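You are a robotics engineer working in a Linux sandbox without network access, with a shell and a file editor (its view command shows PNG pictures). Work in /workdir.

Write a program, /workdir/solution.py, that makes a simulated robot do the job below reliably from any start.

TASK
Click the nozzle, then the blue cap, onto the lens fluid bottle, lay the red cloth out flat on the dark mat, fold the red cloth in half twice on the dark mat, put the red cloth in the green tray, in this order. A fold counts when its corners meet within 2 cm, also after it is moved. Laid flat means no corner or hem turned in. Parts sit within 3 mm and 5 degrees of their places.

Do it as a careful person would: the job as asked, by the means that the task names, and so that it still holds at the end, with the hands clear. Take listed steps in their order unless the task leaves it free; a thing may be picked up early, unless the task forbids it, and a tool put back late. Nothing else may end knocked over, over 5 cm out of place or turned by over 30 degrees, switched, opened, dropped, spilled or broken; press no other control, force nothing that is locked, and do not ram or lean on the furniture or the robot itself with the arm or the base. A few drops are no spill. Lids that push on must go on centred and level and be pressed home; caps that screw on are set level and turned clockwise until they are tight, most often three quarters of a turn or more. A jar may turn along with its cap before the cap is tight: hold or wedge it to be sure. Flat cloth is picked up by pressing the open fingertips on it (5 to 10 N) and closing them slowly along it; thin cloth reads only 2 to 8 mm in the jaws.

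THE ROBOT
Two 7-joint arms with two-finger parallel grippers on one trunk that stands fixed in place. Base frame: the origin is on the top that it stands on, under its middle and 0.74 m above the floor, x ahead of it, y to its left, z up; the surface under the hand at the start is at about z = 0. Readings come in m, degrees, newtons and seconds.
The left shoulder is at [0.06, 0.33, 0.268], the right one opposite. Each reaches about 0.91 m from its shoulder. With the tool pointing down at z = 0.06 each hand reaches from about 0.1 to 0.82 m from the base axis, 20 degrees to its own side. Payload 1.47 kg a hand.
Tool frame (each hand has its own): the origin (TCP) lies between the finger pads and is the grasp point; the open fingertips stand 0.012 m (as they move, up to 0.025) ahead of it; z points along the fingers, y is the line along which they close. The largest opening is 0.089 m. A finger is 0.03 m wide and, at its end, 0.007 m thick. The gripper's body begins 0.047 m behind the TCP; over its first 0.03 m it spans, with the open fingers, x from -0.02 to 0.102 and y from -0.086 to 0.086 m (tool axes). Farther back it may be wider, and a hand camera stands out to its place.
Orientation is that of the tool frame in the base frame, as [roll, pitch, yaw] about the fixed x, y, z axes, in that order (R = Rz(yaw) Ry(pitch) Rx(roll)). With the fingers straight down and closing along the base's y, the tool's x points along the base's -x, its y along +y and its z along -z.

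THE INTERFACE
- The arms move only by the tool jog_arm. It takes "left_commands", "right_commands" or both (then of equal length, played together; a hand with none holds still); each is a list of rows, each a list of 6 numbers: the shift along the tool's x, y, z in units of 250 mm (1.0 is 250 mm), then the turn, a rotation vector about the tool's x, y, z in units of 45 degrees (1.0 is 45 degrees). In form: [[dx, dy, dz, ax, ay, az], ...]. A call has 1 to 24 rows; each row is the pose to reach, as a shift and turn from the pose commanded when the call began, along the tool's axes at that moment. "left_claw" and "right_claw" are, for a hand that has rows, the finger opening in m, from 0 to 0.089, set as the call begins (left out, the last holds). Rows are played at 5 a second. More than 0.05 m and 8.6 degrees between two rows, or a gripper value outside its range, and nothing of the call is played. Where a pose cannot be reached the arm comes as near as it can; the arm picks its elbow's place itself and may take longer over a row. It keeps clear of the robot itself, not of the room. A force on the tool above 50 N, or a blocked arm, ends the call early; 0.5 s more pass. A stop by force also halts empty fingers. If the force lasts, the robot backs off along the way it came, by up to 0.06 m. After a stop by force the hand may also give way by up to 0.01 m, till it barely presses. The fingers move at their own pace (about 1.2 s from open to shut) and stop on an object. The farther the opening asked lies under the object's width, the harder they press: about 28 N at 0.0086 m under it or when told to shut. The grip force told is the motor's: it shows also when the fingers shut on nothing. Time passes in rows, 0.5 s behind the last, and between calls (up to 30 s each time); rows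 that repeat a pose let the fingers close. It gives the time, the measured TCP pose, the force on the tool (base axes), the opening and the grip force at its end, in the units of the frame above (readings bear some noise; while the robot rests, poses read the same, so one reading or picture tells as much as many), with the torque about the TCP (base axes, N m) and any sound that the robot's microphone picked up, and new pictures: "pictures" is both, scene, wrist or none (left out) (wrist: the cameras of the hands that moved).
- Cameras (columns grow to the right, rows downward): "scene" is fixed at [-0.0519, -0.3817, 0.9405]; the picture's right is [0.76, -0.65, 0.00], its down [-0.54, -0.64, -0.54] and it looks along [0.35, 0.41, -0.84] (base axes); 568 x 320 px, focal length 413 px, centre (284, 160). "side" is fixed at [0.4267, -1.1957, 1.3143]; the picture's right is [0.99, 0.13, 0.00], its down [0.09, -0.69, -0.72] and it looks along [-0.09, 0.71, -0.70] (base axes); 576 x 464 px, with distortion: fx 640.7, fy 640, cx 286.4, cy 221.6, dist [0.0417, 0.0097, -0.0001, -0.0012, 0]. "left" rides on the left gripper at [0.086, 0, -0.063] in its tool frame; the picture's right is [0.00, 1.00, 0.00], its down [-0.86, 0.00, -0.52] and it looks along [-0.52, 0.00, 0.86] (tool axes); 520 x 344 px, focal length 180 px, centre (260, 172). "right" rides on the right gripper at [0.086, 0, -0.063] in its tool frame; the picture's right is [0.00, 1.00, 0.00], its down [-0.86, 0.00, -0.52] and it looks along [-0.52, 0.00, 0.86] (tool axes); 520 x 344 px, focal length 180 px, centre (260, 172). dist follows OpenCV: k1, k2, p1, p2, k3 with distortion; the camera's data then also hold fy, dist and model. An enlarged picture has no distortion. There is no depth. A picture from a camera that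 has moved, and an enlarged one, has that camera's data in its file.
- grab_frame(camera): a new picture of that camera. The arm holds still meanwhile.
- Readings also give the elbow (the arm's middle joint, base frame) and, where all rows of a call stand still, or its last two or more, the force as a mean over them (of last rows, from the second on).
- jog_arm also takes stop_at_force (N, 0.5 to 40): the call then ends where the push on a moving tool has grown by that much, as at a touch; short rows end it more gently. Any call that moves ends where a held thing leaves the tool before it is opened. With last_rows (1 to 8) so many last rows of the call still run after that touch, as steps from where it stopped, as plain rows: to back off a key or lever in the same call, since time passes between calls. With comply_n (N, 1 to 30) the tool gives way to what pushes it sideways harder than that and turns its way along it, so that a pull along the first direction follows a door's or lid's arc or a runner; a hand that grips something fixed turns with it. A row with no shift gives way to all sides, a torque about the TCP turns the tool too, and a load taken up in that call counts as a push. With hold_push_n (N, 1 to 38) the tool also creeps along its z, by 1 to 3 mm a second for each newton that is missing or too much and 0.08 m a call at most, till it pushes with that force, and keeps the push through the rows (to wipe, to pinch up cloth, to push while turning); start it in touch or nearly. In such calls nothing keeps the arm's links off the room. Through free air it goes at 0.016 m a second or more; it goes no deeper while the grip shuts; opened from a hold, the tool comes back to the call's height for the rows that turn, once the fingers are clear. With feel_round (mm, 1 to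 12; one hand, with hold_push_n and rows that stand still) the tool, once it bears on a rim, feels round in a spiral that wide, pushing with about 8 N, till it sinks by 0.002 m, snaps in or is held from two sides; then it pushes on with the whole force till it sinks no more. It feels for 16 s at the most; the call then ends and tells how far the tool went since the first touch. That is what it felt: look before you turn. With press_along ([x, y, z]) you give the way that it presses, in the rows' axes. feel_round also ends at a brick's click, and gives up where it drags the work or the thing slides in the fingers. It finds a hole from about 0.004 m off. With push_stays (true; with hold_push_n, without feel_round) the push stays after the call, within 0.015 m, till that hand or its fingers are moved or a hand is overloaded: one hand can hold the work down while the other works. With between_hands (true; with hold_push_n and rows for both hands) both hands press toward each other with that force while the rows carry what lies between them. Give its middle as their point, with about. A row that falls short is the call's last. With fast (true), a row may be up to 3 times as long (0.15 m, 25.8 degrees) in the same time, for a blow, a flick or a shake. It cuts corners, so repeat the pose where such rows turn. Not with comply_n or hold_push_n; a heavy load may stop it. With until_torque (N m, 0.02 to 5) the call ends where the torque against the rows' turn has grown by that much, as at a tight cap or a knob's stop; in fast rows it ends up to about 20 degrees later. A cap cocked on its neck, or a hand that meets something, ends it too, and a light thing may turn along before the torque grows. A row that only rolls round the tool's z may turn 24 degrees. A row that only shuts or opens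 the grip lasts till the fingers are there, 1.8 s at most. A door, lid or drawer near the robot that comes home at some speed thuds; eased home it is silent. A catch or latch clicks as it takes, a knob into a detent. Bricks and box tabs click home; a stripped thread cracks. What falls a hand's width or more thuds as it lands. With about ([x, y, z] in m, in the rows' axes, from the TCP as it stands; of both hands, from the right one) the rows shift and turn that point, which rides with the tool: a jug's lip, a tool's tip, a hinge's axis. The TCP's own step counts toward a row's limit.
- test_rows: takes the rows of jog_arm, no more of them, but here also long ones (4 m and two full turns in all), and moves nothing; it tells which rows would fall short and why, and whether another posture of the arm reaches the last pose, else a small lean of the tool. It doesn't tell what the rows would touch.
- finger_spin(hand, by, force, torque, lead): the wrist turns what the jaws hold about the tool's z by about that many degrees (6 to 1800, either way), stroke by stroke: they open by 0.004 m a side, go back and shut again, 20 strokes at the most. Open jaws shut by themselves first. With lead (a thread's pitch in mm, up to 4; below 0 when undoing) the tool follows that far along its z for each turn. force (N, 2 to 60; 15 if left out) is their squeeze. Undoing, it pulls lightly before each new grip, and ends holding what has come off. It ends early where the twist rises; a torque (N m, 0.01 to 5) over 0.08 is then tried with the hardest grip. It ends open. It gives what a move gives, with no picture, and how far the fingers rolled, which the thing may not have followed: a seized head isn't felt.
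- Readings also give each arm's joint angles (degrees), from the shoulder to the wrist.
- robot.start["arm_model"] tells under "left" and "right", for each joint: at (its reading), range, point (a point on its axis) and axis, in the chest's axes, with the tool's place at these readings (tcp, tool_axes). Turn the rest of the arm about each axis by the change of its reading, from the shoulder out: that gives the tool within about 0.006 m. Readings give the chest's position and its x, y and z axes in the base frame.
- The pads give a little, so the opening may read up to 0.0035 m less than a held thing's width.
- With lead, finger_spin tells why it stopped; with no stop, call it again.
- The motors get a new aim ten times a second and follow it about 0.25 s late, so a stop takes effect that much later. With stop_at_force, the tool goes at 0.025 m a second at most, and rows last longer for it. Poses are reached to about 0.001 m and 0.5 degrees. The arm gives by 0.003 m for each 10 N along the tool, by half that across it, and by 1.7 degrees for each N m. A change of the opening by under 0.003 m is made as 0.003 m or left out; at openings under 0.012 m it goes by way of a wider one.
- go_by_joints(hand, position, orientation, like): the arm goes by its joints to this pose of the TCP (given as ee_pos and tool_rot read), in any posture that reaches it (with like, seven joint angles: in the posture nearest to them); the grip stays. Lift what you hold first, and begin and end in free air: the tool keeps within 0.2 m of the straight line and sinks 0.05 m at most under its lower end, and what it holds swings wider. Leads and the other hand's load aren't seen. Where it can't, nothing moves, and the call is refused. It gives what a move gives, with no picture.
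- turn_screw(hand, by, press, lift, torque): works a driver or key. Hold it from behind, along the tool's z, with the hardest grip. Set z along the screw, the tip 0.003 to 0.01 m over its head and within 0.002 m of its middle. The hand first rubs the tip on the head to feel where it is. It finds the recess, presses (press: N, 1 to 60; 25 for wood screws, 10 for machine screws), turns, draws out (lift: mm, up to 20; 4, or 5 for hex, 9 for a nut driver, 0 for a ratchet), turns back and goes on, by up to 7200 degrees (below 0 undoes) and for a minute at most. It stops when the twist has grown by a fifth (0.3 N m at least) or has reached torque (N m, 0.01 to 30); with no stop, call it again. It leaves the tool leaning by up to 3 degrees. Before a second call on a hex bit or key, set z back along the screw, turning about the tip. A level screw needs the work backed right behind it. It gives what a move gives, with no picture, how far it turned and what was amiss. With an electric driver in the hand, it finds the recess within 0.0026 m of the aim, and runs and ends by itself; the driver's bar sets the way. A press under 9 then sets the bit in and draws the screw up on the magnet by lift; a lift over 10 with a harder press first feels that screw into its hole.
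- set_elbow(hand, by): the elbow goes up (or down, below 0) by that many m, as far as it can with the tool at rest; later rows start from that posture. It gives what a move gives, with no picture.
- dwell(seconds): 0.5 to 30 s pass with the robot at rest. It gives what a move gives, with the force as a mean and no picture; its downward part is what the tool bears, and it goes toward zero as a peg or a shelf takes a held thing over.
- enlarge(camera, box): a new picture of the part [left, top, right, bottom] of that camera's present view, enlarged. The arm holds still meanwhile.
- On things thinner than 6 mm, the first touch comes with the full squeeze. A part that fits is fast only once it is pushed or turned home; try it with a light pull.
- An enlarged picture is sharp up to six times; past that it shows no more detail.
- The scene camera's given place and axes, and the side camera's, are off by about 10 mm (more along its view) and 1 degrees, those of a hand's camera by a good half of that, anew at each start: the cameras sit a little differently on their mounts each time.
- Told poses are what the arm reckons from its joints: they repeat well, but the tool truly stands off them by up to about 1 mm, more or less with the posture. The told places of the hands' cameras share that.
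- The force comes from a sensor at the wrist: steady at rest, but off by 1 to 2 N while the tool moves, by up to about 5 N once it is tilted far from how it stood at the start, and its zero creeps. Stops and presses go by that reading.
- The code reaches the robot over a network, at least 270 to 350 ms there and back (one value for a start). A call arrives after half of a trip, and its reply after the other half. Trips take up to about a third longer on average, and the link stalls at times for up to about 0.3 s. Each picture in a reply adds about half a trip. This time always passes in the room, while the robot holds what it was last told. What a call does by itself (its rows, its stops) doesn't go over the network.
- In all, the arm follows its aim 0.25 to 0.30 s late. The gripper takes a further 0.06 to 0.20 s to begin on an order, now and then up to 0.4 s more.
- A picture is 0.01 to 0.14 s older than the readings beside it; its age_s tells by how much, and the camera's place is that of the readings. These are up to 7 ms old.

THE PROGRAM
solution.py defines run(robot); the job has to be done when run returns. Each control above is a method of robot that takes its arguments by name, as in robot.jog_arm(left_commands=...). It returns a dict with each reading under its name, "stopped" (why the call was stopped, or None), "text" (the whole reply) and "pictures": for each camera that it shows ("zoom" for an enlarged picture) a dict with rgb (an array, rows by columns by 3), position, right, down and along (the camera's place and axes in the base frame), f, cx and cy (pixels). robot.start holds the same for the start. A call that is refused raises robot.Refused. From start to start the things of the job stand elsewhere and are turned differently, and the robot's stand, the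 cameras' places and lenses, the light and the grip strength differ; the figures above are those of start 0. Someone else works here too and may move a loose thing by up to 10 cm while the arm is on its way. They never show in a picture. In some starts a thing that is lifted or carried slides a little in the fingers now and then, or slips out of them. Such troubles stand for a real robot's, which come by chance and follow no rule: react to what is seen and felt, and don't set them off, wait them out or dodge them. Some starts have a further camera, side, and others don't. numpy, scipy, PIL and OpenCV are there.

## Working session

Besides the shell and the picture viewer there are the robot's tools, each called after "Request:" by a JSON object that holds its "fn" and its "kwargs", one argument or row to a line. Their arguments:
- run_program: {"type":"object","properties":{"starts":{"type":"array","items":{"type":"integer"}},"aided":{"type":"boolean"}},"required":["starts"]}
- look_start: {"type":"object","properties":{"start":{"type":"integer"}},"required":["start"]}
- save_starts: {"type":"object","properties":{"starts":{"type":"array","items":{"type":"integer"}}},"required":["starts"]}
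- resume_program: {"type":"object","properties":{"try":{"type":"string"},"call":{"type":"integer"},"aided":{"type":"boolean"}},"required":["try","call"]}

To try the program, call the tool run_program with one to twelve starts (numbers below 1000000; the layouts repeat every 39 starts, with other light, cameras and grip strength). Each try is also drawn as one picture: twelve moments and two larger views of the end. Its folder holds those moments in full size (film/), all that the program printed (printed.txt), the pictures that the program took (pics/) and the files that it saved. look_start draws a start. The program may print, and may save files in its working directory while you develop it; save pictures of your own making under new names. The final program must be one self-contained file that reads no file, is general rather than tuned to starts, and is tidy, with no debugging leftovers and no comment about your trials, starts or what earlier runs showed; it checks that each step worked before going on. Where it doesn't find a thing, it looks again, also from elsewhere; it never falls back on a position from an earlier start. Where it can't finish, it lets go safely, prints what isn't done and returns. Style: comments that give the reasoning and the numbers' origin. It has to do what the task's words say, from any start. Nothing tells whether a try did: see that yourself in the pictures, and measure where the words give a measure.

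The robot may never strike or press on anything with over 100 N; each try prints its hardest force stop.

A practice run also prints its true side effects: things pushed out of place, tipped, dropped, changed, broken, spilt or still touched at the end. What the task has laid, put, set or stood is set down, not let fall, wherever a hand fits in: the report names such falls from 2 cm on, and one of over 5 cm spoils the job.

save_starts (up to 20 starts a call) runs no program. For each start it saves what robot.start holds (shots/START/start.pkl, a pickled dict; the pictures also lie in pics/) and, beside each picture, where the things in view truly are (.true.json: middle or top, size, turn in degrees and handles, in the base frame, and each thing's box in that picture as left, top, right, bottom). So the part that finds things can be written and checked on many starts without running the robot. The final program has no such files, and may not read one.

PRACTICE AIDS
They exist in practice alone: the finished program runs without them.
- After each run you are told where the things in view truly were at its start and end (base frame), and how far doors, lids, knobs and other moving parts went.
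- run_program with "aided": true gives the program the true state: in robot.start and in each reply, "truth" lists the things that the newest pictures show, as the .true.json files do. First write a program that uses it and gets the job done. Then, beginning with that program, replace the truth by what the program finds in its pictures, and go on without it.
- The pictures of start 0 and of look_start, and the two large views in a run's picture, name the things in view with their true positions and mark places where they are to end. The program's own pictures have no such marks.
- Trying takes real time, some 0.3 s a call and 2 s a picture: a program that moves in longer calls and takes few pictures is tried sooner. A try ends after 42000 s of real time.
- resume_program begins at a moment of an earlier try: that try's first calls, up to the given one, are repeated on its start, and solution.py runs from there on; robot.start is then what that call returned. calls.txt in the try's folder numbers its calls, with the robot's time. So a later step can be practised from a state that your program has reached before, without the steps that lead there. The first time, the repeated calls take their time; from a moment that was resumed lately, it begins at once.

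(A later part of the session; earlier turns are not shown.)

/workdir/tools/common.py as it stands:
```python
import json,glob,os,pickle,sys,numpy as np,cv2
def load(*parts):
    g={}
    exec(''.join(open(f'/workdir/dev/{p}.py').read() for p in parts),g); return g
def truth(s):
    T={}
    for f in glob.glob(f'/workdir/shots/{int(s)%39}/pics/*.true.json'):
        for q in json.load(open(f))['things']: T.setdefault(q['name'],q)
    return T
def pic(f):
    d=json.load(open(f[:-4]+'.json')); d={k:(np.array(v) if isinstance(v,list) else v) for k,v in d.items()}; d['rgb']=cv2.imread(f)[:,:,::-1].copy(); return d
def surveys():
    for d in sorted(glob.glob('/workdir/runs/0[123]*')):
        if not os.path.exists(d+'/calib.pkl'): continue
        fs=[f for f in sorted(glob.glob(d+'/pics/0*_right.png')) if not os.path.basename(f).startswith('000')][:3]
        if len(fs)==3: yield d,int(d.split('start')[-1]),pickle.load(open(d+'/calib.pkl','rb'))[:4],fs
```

```bash
cd /workdir && cat tools/f2.py; python3 tools/f2.py 044 | head -120; grep -l test_rows dev/*.py; grep -h -i -A3 "test_rows" runs/*/printed.txt runs/*/log.txt 2>/dev/null | head -20
```

```text
import re,sys,glob,numpy as np
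for f in sorted(glob.glob(f'/workdir/runs/{sys.argv[1]}*/log.txt')):
    L=open(f).read().split('\n')
    for i,l in enumerate(L):
        if "'stop_at_force': 2.5" in l:
            P=lambda s:(np.array(eval(re.search(r'n\d+ (\[.*?\])',s).group(1))),np.array(eval(re.search(r'F(\[.*?\])',s).group(1))),float(re.search(r' w([-\d.]+)',s).group(1)))
            a,b,c=P(L[i-1]),P(l),P(L[i+1]); r=[P(x) for x in L[i+2:i+6]]
            pin=next(x for x in L[i:] if x.startswith('PINCH'))
            print(f.split('start')[1][:-8],'up %.0f'%(1000*(b[0][2]-a[0][2])),b[1],'pull %.0f'%(1000*np.linalg.norm((c[0]-b[0])[:2])),c[1],'R',[(round(x[0][2]*1000,1),float(x[1][2]),x[2]) for x in r[:3]],re.findall(r"0\.\d+",pin)[:3])
1 up 22 [-0.8 -1.2  0.5] pull 3 [-0.7 -1.4  0.4] R [(np.float64(26.1), 9.5, 0.0283), (np.float64(26.4), 8.6, 0.0163), (np.float64(25.9), 9.9, 0.0041)] ['0.0024', '0.0019']
1 up 22 [-0.5 -0.9  0.6] pull 4 [-0.7 -1.1  0.6] R [(np.float64(26.4), 9.1, 0.0283), (np.float64(26.4), 8.5, 0.0168), (np.float64(26.3), 7.9, 0.0113)] ['0.0036', '0.2', '0.0113']
10 up 21 [-0.3 -0.3 -0.3] pull 5 [-0.3 -0.5 -0.4] R [(np.float64(27.1), 8.3, 0.0304), (np.float64(27.2), 9.1, 0.0179), (np.float64(26.8), 7.9, 0.0023)] ['0.0023', '0.0019']
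10 up 22 [-0.1 -0.2 -0.3] pull 7 [-0.1 -0.2  0.1] R [(np.float64(27.0), 8.4, 0.03), (np.float64(27.4), 9.5, 0.0175), (np.float64(26.6), 7.9, 0.003)] ['0.0023', '0.003']
13 up 22 [ 0.1 -0.4  0.4] pull 15 [-0.1 -0.2  0.4] R [(np.float64(28.2), 10.2, 0.0308), (np.float64(28.7), 9.0, 0.018), (np.float64(28.3), 8.5, 0.0056)] ['0.0', '0.002']
13 up 20 [-1.  -1.2 -0.2] pull 9 [-0.4 -0.5  0.2] R [(np.float64(28.4), 8.7, 0.03), (np.float64(29.0), 8.5, 0.0168), (np.float64(28.3), 8.8, 0.0036)] ['0.0016', '0.0032']
15 up 21 [-0.3 -0.2 -0.4] pull 4 [-0.4 -0.2 -0.3] R [(np.float64(27.2), 11.1, 0.0296), (np.float64(27.3), 8.5, 0.0163), (np.float64(27.0), 9.8, 0.0041)] ['0.0027', '0.002']
15 up 21 [-0.1 -0.1 -0.5] pull 8 [-0.2 -0.2 -0.5] R [(np.float64(27.0), 9.3, 0.0304), (np.float64(27.4), 9.1, 0.0177), (np.float64(27.2), 8.5, 0.0112)] ['0.0024', '0.0104']
15 up 21 [-0.1  0.1 -0.7] pull 5 [-0.3 -0.3 -0.6] R [(np.float64(27.2), 10.4, 0.0284), (np.float64(27.5), 7.6, 0.0163), (np.float64(27.1), 8.1, 0.0041)] ['0.0024', '0.0041']
17 up 22 [ 0.2 -0.1  0.4] pull 6 [ 0.1  0.  -0.1] R [(np.float64(26.4), 9.0, 0.0307), (np.float64(26.9), 9.0, 0.0168), (np.float64(26.3), 8.2, 0.0043)] ['0.0023', '0.0036']
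20 up 22 [-0.9 -0.5 -0.4] pull 5 [-1.2 -0.6 -0.6] R [(np.float64(26.6), 9.2, 0.0293), (np.float64(27.1), 8.6, 0.0168), (np.float64(27.6), 11.3, 0.0077)] ['0.0024', '0.0041']
27 up 12 [ 0.1  0.1 -0.7] pull 2 [ 0.1  0.1 -0.2] R [(np.float64(53.1), -0.4, 0.0), (np.float64(27.0), 7.7, 0.0308), (np.float64(27.2), 8.7, 0.018)] ['0.0', '0.0024']
27 up 14 [ 0.1  0.1 -0.2] pull 15 [ 0.2  0.  -0.4] R [(np.float64(27.0), 7.7, 0.0308), (np.float64(27.2), 8.7, 0.018), (np.float64(26.8), 8.1, 0.0064)] ['0.0', '0.0024']
27 up 22 [-0.9 -0.3 -0.9] pull 6 [ 0.2  0.  -0.4] R [(np.float64(27.3), 9.7, 0.03), (np.float64(27.1), 7.7, 0.0164), (np.float64(27.0), 7.7, 0.0056)] ['0.0004', '0.0027']
27 up 22 [-0.5  0.1 -0.9] pull 9 [-0.2  0.  -0.7] R [(np.float64(27.2), 7.7, 0.0304), (np.float64(27.4), 8.2, 0.018), (np.float64(27.0), 9.7, 0.0056)] ['0.0016', '0.0032']
8 up 22 [0.1 0.  0. ] pull 5 [ 0.  -0.1  0.2] R [(np.float64(27.1), 10.6, 0.0308), (np.float64(27.6), 9.1, 0.018), (np.float64(27.0), 9.0, 0.0052)] ['0.0028', '0.0024']
8 up 21 [ 0.  -0.1  0. ] pull 8 [-0.3  0.2 -0.2] R [(np.float64(27.3), 10.4, 0.0304), (np.float64(27.4), 8.9, 0.0176), (np.float64(27.0), 9.3, 0.0052)] ['0.0024', '0.0024']
8 up 22 [0.3 0.2 0. ] pull 8 [-0.3 -0.1  0. ] R [(np.float64(27.3), 9.3, 0.0308), (np.float64(27.5), 8.3, 0.0172), (np.float64(27.4), 7.5, 0.0116)] ['0.0024', '0.0108']
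9 up 21 [-0.6 -0.5 -0.2] pull 6 [-1.  -1.2 -0.5] R [(np.float64(26.5), 8.1, 0.0312), (np.float64(26.9), 8.9, 0.0175), (np.float64(27.5), 10.0, 0.006)] ['0.0025', '0.0032']
dev/e1.py
dev/e2.py
```

```bash
cd /workdir && grep -n -B6 -A3 "30[0-9]\.[0-9]*\]\|F\[-\?[0-9]\{3\}" runs/044_start13/log.txt | cut -c1-330 | head -40; grep -h "CALIB" runs/044_start13/log.txt | cut -c1-120
```

```text
CALIB 0.15648135870506508 [0.3552 0.2298] [0.4455 0.4952] {'left': array([-0.0045,  0.0114, -0.0015, -0.0059,  0.0033,  
```

```bash
cd /workdir && grep -n "302\|force on\|above 50\|stopped" runs/044_start13/log.txt | cut -c1-420 | head -12; cat dev/e1.py | head -30; grep -rh -i "would" runs/00[0-9]*/printed.txt | cut -c1-400 | head -12
```

```text
41:  #55 jog_arm t92.5 real131 {'stop_at_force': 3} | r n11 [0.0746, -0.1377, 0.1037] F[0.0, 0.1, 0.5] w0.0264 g27.8 J[69, -42, 17, 171, 15, 60, -2] stopped in row 11 (right hand): the force on the tool changed by as much as was asked; the commanded pose now lies on the row's line, as far along as the tool got
67:  #83 jog_arm t125.1 real179 {'stop_at_force': 3} | r n11 [0.0716, -0.1491, 0.1064] F[-0.2, -0.1, 0.3] w0.0204 g0.4 J[67, -47, 19, 173, 17, 64, 4] stopped in row 11 (right hand): the force on the tool changed by as much as was asked; the commanded pose now lies on the row's line, as far along as the tool got
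121:  #138 jog_arm t200.4 real280 {'stop_at_force': 8} | r n7 [0.1085, -0.1888, 0.0701] F[0.0, 0.3, -0.2] w0.0456 g0.1 J[65, -41, -17, 178, 4, 58, 37] stopped in row 4 (right hand): the force on the tool changed by as much as was asked; the commanded pose now lies on the row's line, as far along as the tool got
139:  #156 jog_arm t226.5 real310 {'stop_at_force': 8} | r n7 [0.097, -0.1837, 0.0489] F[-0.2, 0.5, 1.3] w0.0452 g0.1 J[74, -34, 8, 178, 2, 51, -15] stopped in row 5 (right hand): the force on the tool changed by as much as was asked; the commanded pose now lies on the row's line, as far along as the tool got
145:  #163 go_by_joints t235.2 real319 {'hand': 'right'} | r n0 [0.109, -0.2302, 0.2769] F[0.6, 0.3, 0.3] w0.0888 g0.2 J[65, -99, 0, 163, 0, 102, 1] 
157:  #174 jog_arm t252.6 real340 {'stop_at_force': 8} | r n7 [0.0976, -0.185, 0.0419] F[-0.2, 0.1, -0.2] w0.0452 g0.0 J[74, -32, 9, 179, 2, 48, -14] stopped in row 5 (right hand): the force on the tool changed by as much as was asked; the commanded pose now lies on the row's line, as far along as the tool got
169:  #186 jog_arm t269.5 real359 {} | r n5 [0.0997, -0.1867, 0.1302] F[-0.1, 0.0, -0.3] w0.0452 g0.0 J[73, -50, 5, 171, 1, 75, -9] 
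175:  #192 jog_arm t278.7 real371 {'stop_at_force': 8} | r n7 [0.0984, -0.1836, 0.0486] F[-0.1, 0.8, 1.2] w0.0452 g0.1 J[73, -33, 6, 178, 2, 51, -8] stopped in row 5 (right hand): the force on the tool changed by as much as was asked; the commanded pose now lies on the row's line, as far along as the tool got
193:  #210 jog_arm t305.2 real403 {'stop_at_force': 8} | r n7 [0.0991, -0.185, 0.0414] F[0.3, -0.4, 0.9] w0.0448 g0.0 J[73, -31, 6, 178, 2, 48, -8] stopped in row 6 (right hand): the force on the tool changed by as much as was asked; the commanded pose now lies on the row's line, as far along as the tool got
211:  #228 jog_arm t331.9 real435 {'stop_at_force': 8} | r n7 [0.099, -0.184, 0.0414] F[0.5, 0.6, 1.2] w0.0452 g0.0 J[72, -31, 7, 178, 3, 48, -8] stopped in row 6 (right hand): the force on the tool changed by as much as was asked; the commanded pose now lies on the row's line, as far along as the tool got
226:  #243 jog_arm t351.6 real457 {} | r n3 [0.0985, -0.1846, 0.1302] F[0.1, 0.3, -0.1] w0.0444 g0.2 J[73, -50, 5, 170, 2, 75, -9] 
229:  #246 jog_arm t358.0 real464 {'stop_at_force': 8} | r n7 [0.0986, -0.1848, 0.0406] F[0.0, 0.2, -0.4] w0.0444 g0.1 J[72, -31, 7, 178, 3, 48, -8] stopped in row 6 (right hand): the force on the tool changed by as much as was asked; the commanded pose now lies on the row's line, as far along as the tool got
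def run(robot):
    s=Rig(robot)
    print(json.dumps(s.truth)[:300])
    B=np.array(s.thing('lens fluid bottle')['centre']); N=np.array(s.thing('white dropper nozzle')['centre']); C=np.array(s.thing('blue dropper cap')['centre'])
    t0=time.time()
    r=s.go(left=([0.35,0.3,0.3],down(-90)))
    print(r['text']); print(r.keys(), time.time()-t0)
    r=s.go(right=([B[0]+0.04,B[1],0.15],down(180)))
    print(r['text'],time.time()-t0)
    z=look_at(s,'right',B+[0,0,0.01],4); print(s.r['text']); print({k:(v if k!='rgb' else v.shape) for k,v in z.items()},time.time()-t0)
    r=s.go(right=([N[0]+0.06,N[1],0.08],down(150)))
    z=look_at(s,'right',N,6)
    r=s.go(right=([C[0]+0.06,C[1],0.08],down(150)))
    z=look_at(s,'right',C,6)
    r=s.go(right=([C[0]+0.06,C[1],0.2],down(150)))
    print(r['text'],time.time()-t0)
    for cam in ('scene','side'):
        for P in (N,B): z=look_at(s,cam,P,6)
    print(time.time()-t0)
    s.cmd['right']=s.pose('right')
    for tgt in ([0.0,0,0.2],[-0.05,0.0,0.1],[0.06,0.2,0.2],[0.3,0.3,0.1],[0.5,0.3,0.02],[0.6,0.25,0.02],[0.2,0.4,0.02],[0.4,0.4,0.02]):
        r=robot.test_rows(right_commands=s.rows('right',[(np.array(tgt),down(90))]))
        print(tgt,r['text'],[k for k in r.keys()])
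[0.0, 0, 0.2] right hand would fall short: row 1 (row 1: the arm would meet the robot's body; short by 0.045 m and 8.0 degrees; no clear posture reaches the last pose from here) ['stopped', 'text', 'right hand would fall short', 'truth', 'pictures']
[-0.05, 0.0, 0.1] right hand would fall short: row 1 (row 1: the arm would meet the robot's body; short by 0.083 m and 14.0 degrees; no clear posture reaches the last pose from here) ['stopped', 'text', 'right hand would fall short', 'truth', 'pictures']
[0.06, 0.2, 0.2] right hand would fall short: row 1 (row 1: the arm would meet the other arm; short by 0.094 m and 15.0 degrees; no clear posture reaches the last pose from here) ['stopped', 'text', 'right hand would fall short', 'truth', 'pictures']
[0.3, 0.3, 0.1] right hand would fall short: row 1 (row 1: the arm would meet the other arm; short by 0.319 m and 47.0 degrees; another posture of the arm reaches the last pose) ['stopped', 'text', 'right hand would fall short', 'truth', 'pictures']
[0.5, 0.3, 0.02] right hand would fall short: row 1 (row 1: the arm would meet the other arm; short by 0.398 m and 54.0 degrees; no clear posture reaches the last pose from here; it does with the tool turned by [21.0, -21.0, 0.0] degrees about the base axes) ['stopped', 'text', 'right hand would fall short', 'truth', 'pictures']
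[0.6, 0.25, 0.02] right hand would fall short: row 1 (row 1: the arm would meet the other arm; short by 0.372 m and 52.0 degrees; no clear posture reaches the last pose from here) ['stopped', 'text', 'right hand would fall short', 'truth', 'pictures']
[0.2, 0.4, 0.02] right hand would fall short: row 1 (row 1: the arm would meet the robot's body; short by 0.08 m and 10.0 degrees; no clear posture reaches the last pose from here) ['stopped', 'text', 'right hand would fall short', 'truth', 'pictures']
[0.4, 0.4, 0.02] right hand would fall short: row 1 (row 1: the arm would meet the other arm; short by 0.457 m and 56.0 degrees; no clear posture reaches the last pose from here) ['stopped', 'text', 'right hand would fall short', 'truth', 'pictures']
SHORT left 0.0147 25.7 [0.4004 0.2598 0.2871] [0.4    0.2452 0.2853] left hand out of reach, approached as far as the arm can: row 21 (row 21: the arm would meet the robot's body; short by 0.006 m and 10.0 degrees)
look t 48.0 | l [0.4004, 0.2598, 0.2871] F[-1.9, -1.1, -2.1] w0.0889 g0.1 | r [0.4001, -0.0498, 0.4972] F[-0.1, -0.4, -0.3] w0.0025 g4.0 left hand out of reach, approached as far as the arm can: row 21 (row 21: the arm would meet the robot's body; short by 0.006 m and 10.0 degrees)
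SHORT right 0.3921 0.4 [ 0.1898 -0.3619  0.1427] [ 0.202 -0.256  0.52 ] right hand out of reach, approached as far as the arm can: row 2 (row 2: the arm would meet the robot's body; short by 0.023 m and 0.0 degrees)
up t 18.9 | l [0.3004, 0.4998, 0.3497] F[-0.2, -0.3, -0.1] w0.0888 g0.0 | r [0.1898, -0.3619, 0.1427] F[0.1, 0.1, -0.5] w0.0 g21.5 right hand out of reach, approached as far as the arm can: row 2 (row 2: the arm would meet the robot's body; short by 0.023 m and 0.0 degrees)
```

```bash
cd /workdir && for s in 9 17 20 10 13 15 27; do echo "== $s"; grep -h "^OFF\|^STAGE\|^PINCH.*right.*\|^PICK" runs/044_start$s/log.txt | awk '/STAGE flat/{f=1} f' | grep -v "^PINCH\|^STAGE" | grep " 2 e\|PICK" | cut -c1-140 | head -16; done
```

```text
== 9
PICK tilt1 30
PICK tug1 1
PICK inset 0.012
PICK tilt 40
OFF before 2 e [142, 149, -145, -151] u [-77, -80, -69, -68]
OFF tent 2 e [101, 104, -98, -105] u [-74, -78, -74, -75] z [1, 2, 5, 1] top 0.076 spread 209
OFF hung 2 e [-24, 10, -49, -32] u [-70, -81, -64, -72] z [39, 41, 48, 38] top 0.185 spread 61
OFF laid 2 e [-142, -129, -142, -149] u [-74, -88, -75, -79] z [1, 1, 5, 1] top 0.028 spread 22
OFF released 2 e [-135, -121, -136, -141] u [-75, -88, -75, -79] z [1, 1, 5, 1] top 0.025 spread 22
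PICK share 0.35
PICK inset 0.012
OFF t0 2 e [-78, -66, -80, -85] u [421, 406, 420, 416] z [1, 1, 5, 1] top 0.025 spread 22
OFF t1 2 e [-56, -43, -47, -57] u [419, 404, 415, 414] z [1, 1, 5, 1] top 0.028 spread 20
PICK tilt3 0
OFF c0 2 e [-451, -439, -442, -452] u [272, 257, 268, 267] z [1, 1, 5, 1] top 0.028 spread 20
OFF c1 2 e [-136, -124, -120, -137] u [-62, -76, -66, -66] z [1, 1, 5, 1] top 0.037 spread 18
== 17
PICK tilt1 30
PICK tug1 0
PICK tilt 25
OFF before 2 e [148, 148, -144, -144] u [-73, -76, -70, -70]
OFF tent 2 e [103, 102, -106, -107] u [-77, -78, -70, -70] z [1, 1, 5, 1] top 0.075 spread 210
OFF hung 2 e [-18, -7, -36, -22] u [-66, -68, -65, -75] z [35, 35, 47, 40] top 0.182 spread 32
OFF laid 2 e [-143, -135, -142, -141] u [-65, -73, -72, -75] z [1, 1, 8, 1] top 0.03 spread 11
OFF released 2 e [-136, -128, -136, -135] u [-65, -73, -71, -75] z [1, 1, 9, 1] top 0.017 spread 11
PICK share 0.35
PICK inset 0.007
OFF t0 2 e [-141, -133, -141, -140] u [368, 361, 363, 359] z [1, 1, 9, 1] top 0.017 spread 11
OFF t1 2 e [-119, -111, -110, -114] u [364, 358, 359, 356] z [1, 1, 8, 1] top 0.022 spread 12
PICK tilt3 30
OFF c0 2 e [-497, -489, -489, -492] u [182, 176, 176, 174] z [1, 1, 8, 1] top 0.022 spread 12
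OFF c1 2 e [-123, -114, -108, -113] u [-68, -74, -62, -65] z [1, 1, 9, 3] top 0.044 spread 18
OFF c2 2 e [-148, -146, -127, -133] u [-32, -36, -33, -33] z [6, 5, 14, 7] top 0.062 spread 23
== 20
PICK tilt1 0
PICK tug1 1
PICK inset 0.012
PICK tilt 25
OFF before 2 e [149, 144, -150, -145] u [-74, -82, -72, -69]
OFF tent 2 e [97, 90, -109, -106] u [-77, -82, -71, -70] z [1, 1, 1, 1] top 0.075 spread 206
OFF hung 2 e [-14, -12, -26, -23] u [-67, -76, -71, -69] z [29, 38, 35, 33] top 0.181 spread 15
OFF laid 2 e [-144, -131, -145, -145] u [-67, -75, -70, -68] z [1, 1, 3, 2] top 0.03 spread 15
OFF released 2 e [-137, -125, -138, -138] u [-67, -75, -70, -68] z [1, 1, 3, 2] top 0.016 spread 14
PICK share 0.5
PICK inset 0.012
OFF t0 2 e [-80, -68, -81, -80] u [343, 336, 341, 343] z [1, 1, 3, 2] top 0.016 spread 14
OFF t1 2 e [-54, -41, -48, -52] u [346, 337, 341, 344] z [1, 1, 3, 2] top 0.023 spread 15
PICK tilt3 30
OFF c0 2 e [-439, -427, -434, -438] u [156, 147, 151, 154] z [1, 1, 3, 2] top 0.023 spread 15
OFF c1 2 e [-134, -121, -124, -132] u [-67, -76, -73, -68] z [1, 1, 4, 2] top 0.034 spread 15
== 10
PICK tilt1 30
PICK tug1 1
PICK inset 0.012
PICK tilt 25
OFF before 2 e [147, 137, -146, -144] u [-72, -68, -77, -69]
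PICK tilt 25
OFF before 2 e [144, 132, -141, -142] u [-77, -73, -71, -78]
OFF tent 2 e [98, 84, -85, -84] u [-80, -77, -81, -88] z [1, 2, 1, 1] top 0.084 spread 184
OFF hung 2 e [-18, 6, -16, -17] u [-75, -72, -69, -86] z [42, 65, 39, 54] top 0.191 spread 34
OFF laid 2 e [-133, -99, -136, -123] u [-78, -58, -72, -86] z [1, 2, 2, 1] top 0.037 spread 40
OFF released 2 e [-128, -93, -130, -117] u [-78, -59, -72, -86] z [1, 2, 2, 1] top 0.031 spread 39
PICK share 0.35
PICK inset 0.007
OFF t0 2 e [15, 52, 14, 25] u [349, 363, 355, 340] z [1, 2, 2, 1] top 0.031 spread 39
OFF t1 2 e [46, 80, 44, 56] u [347, 362, 353, 337] z [2, 2, 4, 2] top 0.032 spread 37
PICK tilt3 0
== 13
PICK tilt1 30
PICK tug1 1
PICK inset 0.007
PICK tilt 25
OFF before 2 e [148, 148, -147, -140] u [-70, -72, -76, -72]
PICK tilt 40
OFF before 2 e [145, 145, -136, -143] u [-72, -70, -73, -76]
OFF tent 2 e [110, 110, -91, -98] u [-72, -69, -80, -81] z [1, 2, 1, 1] top 0.075 spread 209
OFF hung 2 e [-45, 22, -44, -41] u [-61, -73, -55, -47] z [47, 58, 51, 49] top 0.19 spread 69
OFF laid 2 e [-146, -103, -144, -148] u [-72, -54, -66, -57] z [1, 1, 5, 6] top 0.054 spread 47
OFF released 2 e [-141, -97, -140, -142] u [-71, -53, -66, -58] z [1, 1, 5, 5] top 0.042 spread 47
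PICK share 0.5
PICK inset 0.012
OFF t0 2 e [-240, -196, -239, -241] u [396, 413, 401, 410] z [1, 1, 5, 5] top 0.042 spread 47
OFF t1 2 e [-211, -169, -209, -198] u [396, 413, 402, 415] z [3, 1, 7, 10] top 0.035 spread 45
PICK tilt3 0
== 15
PICK tilt1 0
PICK tug1 1
PICK inset 0.012
PICK tilt 25
OFF before 2 e [149, 145, -147, -140] u [-70, -75, -76, -71]
PICK tilt 25
OFF before 2 e [146, 140, -139, -144] u [-71, -78, -73, -77]
PICK tilt 25
OFF before 2 e [148, 141, -146, -143] u [-69, -77, -74, -70]
OFF tent 2 e [105, 98, -106, -103] u [-70, -77, -72, -69] z [1, 1, 3, 1] top 0.077 spread 211
OFF hung 2 e [-3, 9, -17, -9] u [-68, -67, -65, -67] z [31, 36, 35, 34] top 0.182 spread 26
OFF laid 2 e [-145, -127, -144, -142] u [-67, -74, -70, -67] z [1, 1, 5, 2] top 0.03 spread 19
OFF released 2 e [-138, -120, -138, -137] u [-67, -74, -70, -67] z [2, 1, 6, 3] top 0.017 spread 19
PICK share 0.5
PICK inset 0.007
OFF t0 2 e [23, 41, 24, 25] u [174, 167, 171, 174] z [2, 1, 6, 3] top 0.017 spread 19
== 27
PICK tilt1 30
PICK tug1 0
PICK tilt 40
OFF before 2 e [149, 147, -143, -142] u [-72, -70, -74, -77]
PICK tilt 25
OFF before 2 e [144, 138, -135, -136] u [-78, -73, -82, -78]
PICK tilt 40
OFF before 2 e [136, 134, -127, -132] u [-88, -82, -83, -87]
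OFF tent 2 e [81, 78, -79, -82] u [-103, -95, -82, -87] z [1, 2, 2, 1] top 0.084 spread 164
OFF hung 2 e [23, 28, -39, -33] u [-88, -70, -61, -74] z [51, 54, 58, 58] top 0.189 spread 67
OFF laid 2 e [-119, -111, -125, -119] u [-106, -100, -73, -87] z [1, 1, 3, 2] top 0.035 spread 33
OFF released 2 e [-114, -105, -121, -115] u [-106, -101, -76, -88] z [1, 1, 3, 2] top 0.027 spread 31
PICK share 0.5
PICK inset 0.007
OFF t0 2 e [-21, -11, -23, -19] u [328, 332, 358, 346] z [1, 1, 3, 2] top 0.027 spread 31
OFF t1 2 e [6, 15, 6, 7] u [331, 334, 356, 349] z [1, 1, 3, 2] top 0.023 spread 26
```

```bash
cd /workdir && grep -n -i "newton\|N;\| N \|exceed" runs/044_start13/log.txt | cut -c1-460 | head -5; cat runs/044_start13/printed.txt | tail -5 | cut -c1-300; grep -n "go_by_joints.*stopped" runs/044_start13/log.txt | cut -c1-400
```

```text
709:  #704 go_by_joints t1170.7 real2553 {'hand': 'left'} | l n0 [0.6175, 0.2494, 0.2535] F[-1.3, -1.3, 0.9] w0.0884 g0.0 J[5, 15, 2, 94, 3, 68, -98] stops so far: 1, the hardest at 302 N / stopped (left hand): the force on the tool passed its limit at 302 N (the readings are from after the stop); the commanded pose is now the measured one
711:  #706 jog_arm t1175.6 real2567 {'stop_at_force': 3} | l n9 [0.5766, -0.1349, 0.0386] F[0.1, -0.3, 0.5] w0.0 g22.3 J[32, 58, 18, 63, -16, 59, -124] stops so far: 1, the hardest at 302 N / stopped in row 4 (left hand): the force on the tool changed by as much as was asked; the commanded pose now lies on the row's line, as far along as the tool got
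717:  #712 go_by_joints t1184.3 real2595 {'hand': 'left'} | l n0 [0.6303, 0.1342, 0.2955] F[-0.4, -0.4, -0.2] w0.0888 g0.0 J[4, 19, 20, 85, -11, 69, -90] stops so far: 2, the hardest at 302 N / stopped (left hand): the force on the tool passed its limit at 61 N (the readings are from after the stop); the commanded pose is now the measured one
flat3 none2 P47 t45 T38 t48
709:  #704 go_by_joints t1170.7 real2553 {'hand': 'left'} | l n0 [0.6175, 0.2494, 0.2535] F[-1.3, -1.3, 0.9] w0.0884 g0.0 J[5, 15, 2, 94, 3, 68, -98] stops so far: 1, the hardest at 302 N / stopped (left hand): the force on the tool passed its limit at 302 N (the readings are from after the stop); the commanded pose is now the measured one
717:  #712 go_by_joints t1184.3 real2595 {'hand': 'left'} | l n0 [0.6303, 0.1342, 0.2955] F[-0.4, -0.4, -0.2] w0.0888 g0.0 J[4, 19, 20, 85, -11, 69, -90] stops so far: 2, the hardest at 302 N / stopped (left hand): the force on the tool passed its limit at 61 N (the readings are from after the stop); the commanded pose is now the measured one
```

```bash
cd /workdir && cat dev/assemble.py
```

```text
def leaning(point, yaw, lean, in_tool=(0, 0, 0.021)):
    """The pose, its fingers leant toward the camera's side, that brings a point of the tool to `point`.

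    The usual point lies between the pads, 4 mm behind the fingertips.
    """
    pose = Pose(point, point[2], yaw, heading(yaw) * lean)
    p = pose.p - pose.R @ in_tool
    return pose.but(xy=p, z=p[2])


class Assembler:
    """Clicks the nozzle and the cap onto the bottle, with the right hand."""

    HAND = "right"
    LEANS = (0, -10, 10, -16, 16, -22, -28)     # close to its shoulder the arm can't point straight down
    FLATTEST = 68                               # leant further, the wrist would meet the table
    JAWS = 0.045                                # leaves 9 mm to each side of a part
    # Heights of a part's foot on the bottle: where it first bears, and where it sits once it has clicked.
    BEARS, SEAT = {NOZZLE: 0.073, CAP: 0.080}, {NOZZLE: 0.066, CAP: 0.078}

    def __init__(self, bench):
        self.bench, self.room = bench, bench.room
        self.bottle, self.loose = BOTTLE, [NOZZLE, CAP]
        self.axes = {part.name: UP for part in (BOTTLE, NOZZLE, CAP)}
        self.heap, self.snaps = np.zeros((0, 4)), 0

    def zoom(self, picture, part, foot, spare):
        """An enlarged picture of the place of a part."""
        reach = part.radius + spare
        box = np.asarray(foot) + list(itertools.product((-reach, reach), (-reach, reach), (0, part.height)))
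        return self.bench.close_up(self.HAND, picture, box, 0)

    def recognise(self, part, picture, xy):
        """Look closely for a part near xy; if it is there, note its place and its axis."""
        if not picture.shows(picture.project((*xy, 0)), 10):
            return False
        close = self.zoom(picture, part, (*xy, 0), 0.018)
        sight = part.find(close, xy, 0.012)
        saw(self, part, "find", close, sight)  #DEV
        # The white bottle shows less of an edge than the small parts, in glare or against its own shadow.
        if sight.share < (0.8 if part in self.loose else 0.58):
            return False
        axis, waist = sight.axis, sight.foot + part.rim / 2 * sight.axis
        if part is CAP:
            # Its outline is the same either way round; only an end that faces the camera tells.
            facing = axis @ unit(close.position - waist)
            if abs(facing) > 0.35:
                axis = axis * np.sign(facing) * (-1 if part.is_open(close, waist, axis * np.sign(facing)) else 1)
            elif axis @ self.axes[part.name] < 0:
                axis = -axis
        self.room.things[part.name], self.axes[part.name] = waist[:2], axis
        return True

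    def locate(self, part):
        """Find a part from high over the table, from one viewpoint after another."""
        last = [self.room.things[part.name]] if part.name in self.room.things else []
        views = [xy + (0.04, 0.02) for xy in last] + [(0.27, -0.1), (0.19, -0.17), (0.2, 0.06), (0.42, -0.2),
                                                      (0.3, -0.33), (0.42, 0.1), (0.35, 0.25), (0.27, -0.1)]
        for count, xy in enumerate(views):
            picture = self.bench.look(self.HAND, xy, 0.36, arm_azimuth(self.HAND, xy) - 15 * (count % 3))
            for spot in ([] if count else last) + spot_part(picture, part, self.room.mat)[:3]:
                if self.recognise(part, picture, spot):
                    return self.note_cloth(picture, spot)
        raise Failed(f"the {part.name} is nowhere in sight")

    def note_cloth(self, picture, around):
        """Cover the crumpled cloth near a place with balls; it lies up to 55 mm high."""
        shape, balls = find_cloth(picture, self.room.mat, around, 0.2, 0.003, 0.015), []
        if shape is not None:
            for xy in shape.plan.place(np.argwhere(shape.mask[::3, ::3])[:, ::-1] * 3):
                radius = np.clip(shape.depth(xy), 0.002, 0.028)
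                balls.append([*xy, radius, radius])
        self.heap = np.reshape(balls, (-1, 4))

    def clearance(self, pose, spared):
        """The least room that the arm has at this pose and over it, with all but one part in its way."""
        things = [self.room.rim(), self.heap]
        for part in [self.bottle, *self.loose]:
            if part is not spared:
                things.append(post(self.room.things[part.name], part.height, part.radius))
        pads = np.array(list(itertools.product((-0.008, 0.008), np.array([-1, 1]) * (self.JAWS / 2 + 0.005), (0.016, 0.0, -0.02))))
        fingers = np.c_[pose.p + pads @ pose.R.T, 0.008 + 0.2 * (0.016 - pads[:, 2])]
        return min(self.room.arm_room(self.HAND, pose), self.room.arm_room(self.HAND, pose.but(z=0.16)),
                   gap(np.vstack([fingers, body(self.HAND, pose)[1:]]), np.vstack(things)))

    def stance(self, point, lean, spared, turns=range(-150, 151, 10), **how):
        """(room, pose) for the turn of the wrist that leaves the most room at a point."""
        poses = [leaning(point, arm_azimuth(self.HAND, point) + turn, lean, **how) for turn in turns]
        rooms = [min(self.clearance(pose, spared), 0.02) - abs(turn) / 20000 for pose, turn in zip(poses, turns)]
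        return max(rooms), poses[int(np.argmax(rooms))]

    def plan(self, part):
        """Poses for the part's place on the table and on the bottle; their lean is the same, so it stays upright."""
        options = []
        for lean in self.LEANS:
            # The fingertips stay 5 to 8 mm over the part's foot, clear of what it goes onto.
            z = (0.009 if part is NOZZLE else 0.012) + abs(lean) / 8000
            (a, grip), (b, seat) = (self.stance((*self.room.things[thing.name], foot + z), lean, thing)
                                    for thing, foot in ((part, 0), (self.bottle, self.BEARS[part])))
            options.append((min(a, b, 0.006) - abs(lean) / 10000, grip, seat))
            if options[-1][0] > 0.005:
                break
        room, grip, seat = max(options, key=lambda option: option[0])
        LOG("PLAN %.3f" % room, grip.p, round(grip.yaw), grip.lean, seat.p, round(seat.yaw))  #DEV
        return grip, seat

    def centre_on(self, part, pose, z):
        """Hover over a part until it is seen twice at the same place; returns the pose shifted onto it, or None.

        The camera then stands alike to every part, so what error its mount still has cancels out.
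        """
        axis = self.axes[part.name]
        for count in range(4):
            known = self.room.things[part.name]
            self.bench.move({self.HAND: pose.but(z=z)}, speed=0.15, rest=2)
            if not self.recognise(part, self.bench.picture(self.HAND), known) or self.axes[part.name] @ axis < 0.96:
                return None
            shift = self.room.things[part.name] - known
            pose = pose.but(xy=pose.xy + shift)
            if count and np.linalg.norm(shift) < 0.0015:
                return pose
        return None

    def settle(self, pose):
        """Go to a pose, and take out the millimetre by which the arm may miss it."""
        bench = self.bench
        if bench.move({self.HAND: pose}, speed=0.1, rest=2, stop_at_force=8):
            bench.shift([self.HAND], pose.xy - bench.measured(self.HAND).xy, rest=1)
            return True
        return False

    def holds(self, part):
        return abs(self.bench.opening(self.HAND) - 2 * part.radius + 0.001) < 0.004

    def let_go(self):
        self.bench.stay([self.HAND], claw=self.JAWS)
        self.bench.move({self.HAND: self.bench.aim[self.HAND].but(z=0.165)}, speed=0.12)

    def grasp(self, part, grip):
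        """Close the jaws on a part on the table; returns the pose in which that was done, or None."""
        self.bench.go(self.HAND, grip.but(z=CLEAR))
        self.bench.stay([self.HAND], claw=self.JAWS)
        grip = self.centre_on(part, grip, 0.13)
        if grip is not None and self.settle(grip):
            self.bench.stay([self.HAND], claw=0.0)
            if self.holds(part):
                return grip
        return self.let_go()

    def put_down(self, pose):
        """Carry what is held over to this pose, lower it till it touches, and let go."""
        bench = self.bench
        bench.move({self.HAND: [bench.aim[self.HAND].but(z=0.16), pose.but(z=0.16)]}, speed=0.15)
        if bench.move({self.HAND: pose.but(z=pose.z + 0.012)}, stop_at_force=6):
            bench.move({self.HAND: pose.but(z=pose.z - 0.01)}, speed=0.008, stop_at_force=3)
        self.let_go()

    def stand_up(self, part):
        """Take a fallen part across its axis, tip it toward upright, and set it down on the empty mat. True if taken.

        The hand can tip it by some 95 degrees, and within 35 of upright it drops onto its foot. So a cap
        that is upside down is first laid on its side, and a part in a tight place is only moved.
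        """
        xy, axis = self.room.things[part.name], self.axes[part.name]
        tilt = np.degrees(np.arccos(axis[2]))
        needed, options = 90 if tilt > 170 else tilt, []
        for way in range(0, 360, 30) if tilt > 170 else (0, 180):
            for lean in range(-25, 26, 5):
                # The lower corner of the fingertips comes to 2 mm over the table.
                z = 0.002 + 0.0035 + (0.011 + 0.008 * (lean < 0)) * np.sin(np.radians(abs(lean)))
                grip = leaning((*xy, max(z, 0.009)), wrist_yaw(self.HAND, xy, azimuth(axis) + way), lean, (-0.004, 0, 0.0215))
                turn = min(needed, self.FLATTEST - lean)
                turn = turn if needed - turn < 35 and (way == 0 or tilt > 170) else 0
                options.append((min(self.clearance(grip, part), 0.002) + (turn - abs(lean) / 2) / 20000, grip, lean + turn, turn))
        room, grip, lean, turn = max(options, key=lambda option: option[0])
        # Leant this far, the hand has to point across the arm's way, or the wrist would sink to the table.
        places = self.room.mat.middle + list(itertools.product((0.06, 0.0), (-0.15, -0.08, 0)))
        spare, down = max((self.stance((*place, 0.012), lean, part, (-110, -90, -70, 70, 90, 110)) for place in places),
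                          key=lambda option: option[0])
        LOG("STAND", round(tilt), room, grip.p, round(grip.yaw), lean, turn, spare, down.p, round(down.yaw))  #DEV
        if self.grasp(part, grip) is None:
            return False
        over = down.but(z=0.16, lean=(0, 0))
        self.bench.move({self.HAND: [grip.but(z=0.16), within_reach(self.HAND, over)]}, speed=0.15)
        if self.holds(part):
            self.put_down(down)
            self.room.things[part.name] = (down.p + down.R @ (0, 0, 0.021))[:2]
            self.axes[part.name] = down.R @ grip.R.T @ axis
        check(self, "stood")  #DEV
        self.bench.move({self.HAND: within_reach(self.HAND, self.bench.aim[self.HAND].but(z=CLEAR, lean=(0, 0)))})
        return True

    def held_at(self, part, foot_in_tool, depths=(0,)):
        """Where in the tool's frame the camera sees the held part's foot."""
        pose = self.bench.measured(self.HAND)
        expected = pose.p + pose.R @ foot_in_tool
        close = self.zoom(self.bench.picture(self.HAND), part, expected, 0.008)
        ray = unit(expected - close.position)
        sight = max((part.match(close, expected + ray * depth, 0.008) for depth in depths), key=lambda sight: sight.score)
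        saw(self, part, "held", close, sight)  #DEV
        return pose.R.T @ (sight.foot - pose.p)

    def bear_on(self, pose, slack):
        """Lower the hand till it meets something; returns how far over the pose's height that is."""
        bench = self.bench
        if self.settle(pose.but(z=pose.z + 0.02)):
            aim = bench.aim[self.HAND]
            # The touch alone makes the arm sag outward by 0.7 mm.
            aim = aim.but(xy=aim.xy - 0.0007 * heading(arm_azimuth(self.HAND, aim.xy)))
            bench.move({self.HAND: aim.but(z=pose.z - slack)}, speed=0.012, stop_at_force=3)
            bench.aim[self.HAND] = aim.but(z=bench.aim[self.HAND].z)
        return bench.aim[self.HAND].z - pose.z

    def push(self, most, travel):
        """Push straight down in small steps, till a snap, a force or a travel is reached; then ease off.

        Under load the arm sags outward by 0.17 mm a newton, which would tip the part and drag the bottle.
        So each step aims inward by what is to come, and by what the last one has shown.
        """
        bench, hand, step = self.bench, self.HAND, 0.0012
        first, aim, snaps = bench.measured(hand), bench.aim[hand], bench.snaps
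        unloaded, zero, progress = aim, bench.force(hand), []
        for _ in range(40):
            now, force = bench.measured(hand), bench.force(hand) - zero
            # Each step brings its travel or 2 N more; if four bring neither, the arm is at the end of a joint.
            progress.append((first.z - now.z) / step + force[2] / 2)
            stalled = len(progress) > 5 and progress[-1] < progress[-5] + 1
            if bench.snaps > snaps or force[2] > most or now.z < first.z - travel or stalled:
                break
            # Sideways it gives by half as much.
            sag = now.xy - 0.00015 * force[:2] - first.xy
            aim = aim.but(xy=aim.xy - sag - heading(arm_azimuth(hand, aim.xy)) * 0.5 * step, z=aim.z - step)
            if not bench.play({hand: [aim]}):
                break
        lowest = bench.measured(hand).z
        bench.play({hand: [unloaded.but(z=lowest + 0.0003)] * 2})
        bench.aim[hand] = bench.measured(hand)
        return lowest

    def put_on(self, part, grip, seat):
        """Take the part from the table and push it onto the bottle. True if it was left there."""
        grip = self.grasp(part, grip)
        if grip is None:
            return False
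        # The jaws have centred the part between them, so where it is seen sideways is the camera's error.
        # That near, its error in depth shows too.
        seen = self.held_at(part, grip.R.T @ ((*self.room.things[part.name], 0) - grip.p), np.arange(-2, 3) * 0.003)
        high = seat.z + 0.05
        self.bench.move({self.HAND: [grip.but(z=high), seat.but(z=high)]}, speed=0.15)
        drop(self, part)  #DEV
        seat = self.centre_on(self.bottle, seat, high) if self.holds(part) else None
        if seat is not None and dist(self.held_at(part, seen), seen) < 0.0015:
            over = self.bear_on(seat.but(xy=seat.xy - seat.R[:2, 1] * seen[1]), 0.006)
            check(self, "bears %.4f" % over)  #DEV
            if self.holds(part) and -0.005 < over < 0.008:
                # Beyond some 25 N the part slides in the pads.
                self.push(22, over + 0.009)
                check(self, "pushed")  #DEV
                self.let_go()
                return True
        if self.holds(part):
            self.put_down(grip)
        else:
            self.let_go()
        return False

    def press_home(self, part):
        """Feel how far over its seat the part is; unless it has clicked home, press harder than any click needs.

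        On the nozzle the fingertips stand to both sides of the spout's step; on the cap they are shut.
        """
        bench, hand, xy = self.bench, self.HAND, self.room.things["bottle"]
        stances = ((*self.stance((*xy, self.BEARS[NOZZLE] + 0.009), lean, self.bottle), lean) for lean in self.LEANS)
        _, pose, lean = max(stances, key=lambda stance: min(stance[0], 0.006) - abs(stance[2]) / 10000)
        # A leaning hand presses with the lower corner of its fingertips.
        pose = leaning((*xy, self.SEAT[part] + part.profile[2, 0]), pose.yaw, lean, (-0.013 * np.sign(lean), 0, FINGERTIP))
        bench.move({hand: pose.but(z=0.165)}, speed=0.15, claw=self.JAWS)
        pose = self.centre_on(self.bottle.carrying(part, self.SEAT[part]), pose, 0.165)
        if pose is None:
            return None
        bench.stay([hand], claw=0.021 if part is NOZZLE else 0.0)
        over = self.bear_on(pose, 0.004)
        check(self, "top %.4f" % over)  #DEV
        if -0.0025 < over < 0.015 and (over > 0.0015 or bench.snaps == self.snaps):
            if part is NOZZLE:
                # Nearer to the step, the fingertips can't slide off the skirt's edge.
                bench.stay([hand], claw=0.0165)
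            over = self.push(39, over + 0.003) + 0.0007 - pose.z
            check(self, "pressed %.4f" % over)  #DEV
        self.let_go()
        return over

    def take_off(self, part, grip, seat):
        """Lift a jammed part off the bottle and put it back on the table. True if it came off."""
        bench, hand = self.bench, self.HAND
        seat = seat.but(xy=self.room.things["bottle"] - seat.R[:2, 2] * 0.021)
        bench.move({hand: seat.but(z=0.165)}, speed=0.15, rest=3)
        unloaded = bench.force(hand)[2]
        if self.settle(seat):
            bench.stay([hand], claw=0.0)
            bench.shift([hand], up=0.016, speed=0.03, rest=3)
            LOG("TAKEOFF", bench.force(hand)[2] - unloaded)  #DEV
            # The full bottle weighs about 1 N, a small part next to nothing.
            if self.holds(part) and bench.force(hand)[2] > unloaded - 0.5:
                self.put_down(grip)
                return True
            bench.shift([hand], up=-0.018, speed=0.008, stop_at_force=3)
        self.let_go()
        return False

    def secure(self, part, grip, seat):
        """Press the part till it has clicked and sits at its height. False if it is not on the bottle any more."""
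        for count in range(1, 10):
            over = self.press_home(part)
            if over is None:
                self.locate(self.bottle)
            elif over < -0.0025:
                return False
            elif over < 0.0025 and (self.bench.snaps > self.snaps or count >= 3):
                # Pressed three times with more than any click needs, it has clicked unheard.
                return True
            if count % 3 == 0 and (over is None or self.take_off(part, grip, seat)):
                return False
        raise Failed(f"the {part.name} is stuck on the bottle short of its seat")

    def fit(self, part):
        """Click one part onto the bottle."""
        for _ in range(20):
            for thing in (self.bottle, *self.loose[::-1]):
                self.locate(thing)
            if self.axes[part.name][2] < 0.9:
                # The view from near by may correct how the part lies, which asks for another grip.
                any(self.axes[part.name][2] > 0.9 or self.stand_up(part) for _ in range(3))
                continue
            self.snaps = self.bench.snaps
            poses = self.plan(part)
            if self.put_on(part, *poses) and self.secure(part, *poses):
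                self.bottle = self.bottle.carrying(part, self.SEAT[part])
                self.loose.remove(part)
                del self.room.things[part.name]
                return
        raise Failed(f"the {part.name} would not click onto the bottle")
```

```bash
cd /workdir && sed -n 696,720p runs/044_start13/log.txt | cut -c1-260; cat tools/armgap.py; sed -n 1,60p dev/vision.py | grep -n "def camera_over" -A14; grep -n "def camera_over" -A14 dev/*.py | head -20
```

```text
OFF c2 2 e [-141, -129, -137, -104] u [1, -6, 10, 10] z [5, 5, 6, 10] top 0.051 spread 38
  #695 jog_arm t1158.4 real2533 {'right_claw': 0.022} | r n2 [0.5561, -0.1243, 0.0443] F[0.4, -0.3, -0.1] w0.022 g0.1 J[51, 25, -29, 134, -24, 0, 26] 
  #696 jog_arm t1161.0 real2541 {} | r n9 [0.5518, -0.1382, 0.1993] F[0.3, -0.3, 0.0] w0.022 g0.1 J[50, 0, -27, 130, -19, 28, 13] 
OFF c3 2 e [-152, -139, -149, -116] u [9, 4, 20, 19] z [5, 5, 6, 10] top 0.039 spread 38
  #698 jog_arm t1163.5 real2544 {'right_claw': 0.089} | r n1 [0.5519, -0.138, 0.1992] F[0.2, -0.5, 0.0] w0.0888 g0.1 J[50, 0, -27, 130, -19, 28, 13] 
  #699 go_by_joints t1165.2 real2546 {'hand': 'right'} | r n0 [0.4595, -0.0801, 0.3371] F[0.3, -0.6, 0.0] w0.0888 g0.1 J[32, -12, 3, 116, -7, 62, 28] 
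LOOK 9 tray call 701 t 1165.2 area 0.266 open 0.25 top 0.039 sides [143. 165. 145. 147.] miss [ 1.  4.  5. 19.] d [11, 33, 29, 14, 38, 19] [(None, 94), (0, 99), (None, 95)] box [146. 163.] tray [0.546, -0.085]
STAGE tray spread 38
LANES along [162, 160, 159, 152, 129] across(from open) [140, 143, 145, 146, 129] area 0.266
PICK inset 0.007
TUG room 0.002 ['left'] 0.02
OFF t0 2 e [49, 63, 49, 80] u [495, 493, 506, 515] z [5, 5, 6, 10] top 0.039 spread 38
  #703 go_by_joints t1168.4 real2551 {'hand': 'right'} | r n0 [0.33, -0.2701, 0.3008] F[0.1, -0.6, -0.3] w0.0888 g0.0 J[12, -41, 0, 140, 0, 81, 12] 
  #704 go_by_joints t1170.7 real2553 {'hand': 'left'} | l n0 [0.6175, 0.2494, 0.2535] F[-1.3, -1.3, 0.9] w0.0884 g0.0 J[5, 15, 2, 94, 3, 68, -98] stops so far: 1, the hardest at 302 N / stopped (left hand): the force on the tool passed its limit at 302 N (the 
  #705 jog_arm t1173.9 real2558 {'left_claw': 0.0} | l n12 [0.5755, -0.1352, 0.0465] F[-0.2, -0.2, 0.7] w0.0 g22.5 J[32, 58, 18, 62, -16, 60, -125] stops so far: 1, the hardest at 302 N
  #706 jog_arm t1175.6 real2567 {'stop_at_force': 3} | l n9 [0.5766, -0.1349, 0.0386] F[0.1, -0.3, 0.5] w0.0 g22.3 J[32, 58, 18, 63, -16, 59, -124] stops so far: 1, the hardest at 302 N / stopped in row 4 (left hand): the force on the tool changed by as much a
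  #707 jog_arm t1176.8 real2573 {'hold_push_n': 2.5} | l n2 [0.5763, -0.1349, 0.0384] F[0.1, -0.4, 0.8] w0.0 g22.7 J[31, 58, 18, 63, -16, 59, -124] stops so far: 1, the hardest at 302 N
  #708 jog_arm t1178.9 real2584 {'hold_push_n': 2.5} | l n6 [0.5851, -0.1617, 0.0354] F[-0.2, -0.6, 0.6] w0.0 g22.9 J[35, 64, 17, 52, -17, 62, -124] stops so far: 1, the hardest at 302 N
  #709 jog_arm t1180.1 real2590 {} | l n2 [0.5848, -0.1623, 0.0745] F[-0.2, -0.7, 0.1] w0.0 g23.1 J[35, 62, 18, 50, -17, 66, -125] stops so far: 1, the hardest at 302 N
  #710 jog_arm t1181.9 real2592 {'left_claw': 0.089} | l n3 [0.5842, -0.1614, 0.2003] F[-0.3, -0.3, 0.6] w0.0888 g0.2 J[32, 46, 20, 60, -16, 64, -124] stops so far: 1, the hardest at 302 N
OFF t1 2 e [57, 69, 58, 101] u [493, 490, 505, 509] z [5, 5, 6, 9] top 0.036 spread 48
  #712 go_by_joints t1184.3 real2595 {'hand': 'left'} | l n0 [0.6303, 0.1342, 0.2955] F[-0.4, -0.4, -0.2] w0.0888 g0.0 J[4, 19, 20, 85, -11, 69, -90] stops so far: 2, the hardest at 302 N / stopped (left hand): the force on the tool passed its limit at 61 N (t
  #713 go_by_joints t1185.9 real2596 {'hand': 'right'} | r n0 [0.4593, -0.0768, 0.3371] F[0.6, -0.5, -0.1] w0.0888 g0.1 J[37, -12, -1, 116, -8, 63, 32] stops so far: 2, the hardest at 302 N
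LOOK 10 traytug call 715 t 1185.9 area 0.285 open 0.28 top 0.036 sides [146. 177. 143. 158.] miss [ 3.  3.  5. 19.] d [12, 44, 37, 13, 48, 18] [(None, 94), (0, 96), (None, 95)] box [146. 175.] tray [0.546, -0.085]
STAGE traytug spread 48
import sys; sys.path.insert(0,'/workdir/tools')
from common import *
import re
from scipy.spatial.transform import Rotation as Ro
g=load('motion','vision','space'); globals().update({k:g[k] for k in ('Pose','body','gap','arm_azimuth')})
S=pickle.load(open('/workdir/shots/0/start.pkl','rb')); AM=S['arm_model']; CH=np.array(S['chest position'])
def fk(h,J):
    m=AM[h]; js=[dict(point=p,axis=a,at=t) for p,a,t in zip(m['point'],m['axis'],m['at'])]; R=np.eye(3); t=np.zeros(3); pts=[]
    for j,a in zip(js,J):
        p=np.array(j['point']); pts.append(R@p+t+CH); r=Ro.from_rotvec(np.array(j['axis'])*np.radians(a-j['at'])).as_matrix()
        t=R@(p-r@p)+t; R=R@r
    return np.array(pts+[R@np.array(m['tcp'])+t+CH]),R@np.array(m['tool_axes']).T
if __name__=='__main__':
    P,R=fk('left',S['left_joint angles'])
    def seg(P): return [np.linspace(P[i],P[i+1],8) for i in range(len(P)-1)]
    ok={}
    for f in sorted(glob.glob('/workdir/runs/03[479]*/log.txt')+glob.glob('/workdir/runs/04[4-9]*/log.txt')):
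        J={}; n=0
        for l in open(f):
            if not l.startswith('  #'): continue
            for h,j in re.findall(r'\| ([lr]) n\d+ .*? J(\[.*?\])',l): J['left' if h=='l' else 'right']=eval(j)
            if len(J)<2: continue
            (A,RA),(B,RB)=fk('left',J['left']),fk('right',J['right'])
            if np.linalg.norm(A[-1]-B[-1])>0.35: continue
            D=np.array([[np.linalg.norm(a[:,None]-b[None],axis=2).min() for b in seg(B)] for a in seg(A)])
            bl,br=body('left',Pose.from_matrix(A[-1],RA,0)),body('right',Pose.from_matrix(B[-1],RB,0))
            if 'meet the other arm' in l:
                n+=1
                if n<3:
                    i,j=np.unravel_index(D.argmin(),D.shape); G=np.linalg.norm(bl[:,None,:3]-br[None,:,:3],axis=2)-bl[:,None,3]-br[None,:,3]
                    print(f[14:-8],'seg',i,j,'%.3f'%D.min(),'mine %.3f'%G.min(),np.unravel_index(G.argmin(),G.shape)[0],np.unravel_index(G.argmin(),G.shape)[1])
            elif 'blocked' not in l: ok['D']=np.minimum(ok.get('D',9),D)
    print(ok['D'].round(3))
dev/vision.py:88:def camera_over(hand, xy, height, yaw, lean=15.0):
dev/vision.py-89-    """The pose that puts the hand's camera over xy.
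dev/vision.py-90-
dev/vision.py-91-    The camera looks 31 degrees toward the fingers; with a lean of 15 degrees it sees about 29
dev/vision.py-92-    degrees to either side of straight down before the picture ends or the fingers begin.
dev/vision.py-93-    """
dev/vision.py-94-    pose = Pose(xy, height, wrist_yaw(hand, xy, yaw), heading(yaw) * lean)
dev/vision.py-95-    p = pose.p - pose.R @ CAMERA_IN_TOOL
dev/vision.py-96-    return pose.but(xy=p, z=p[2])
dev/vision.py-97-
dev/vision.py-98-
dev/vision.py-99-class Rectangle:
dev/vision.py-100-    """A rectangle on the table: its middle, the azimuth of its first axis and its two sizes."""
dev/vision.py-101-
dev/vision.py-102-    def __init__(self, middle, yaw, size):
```

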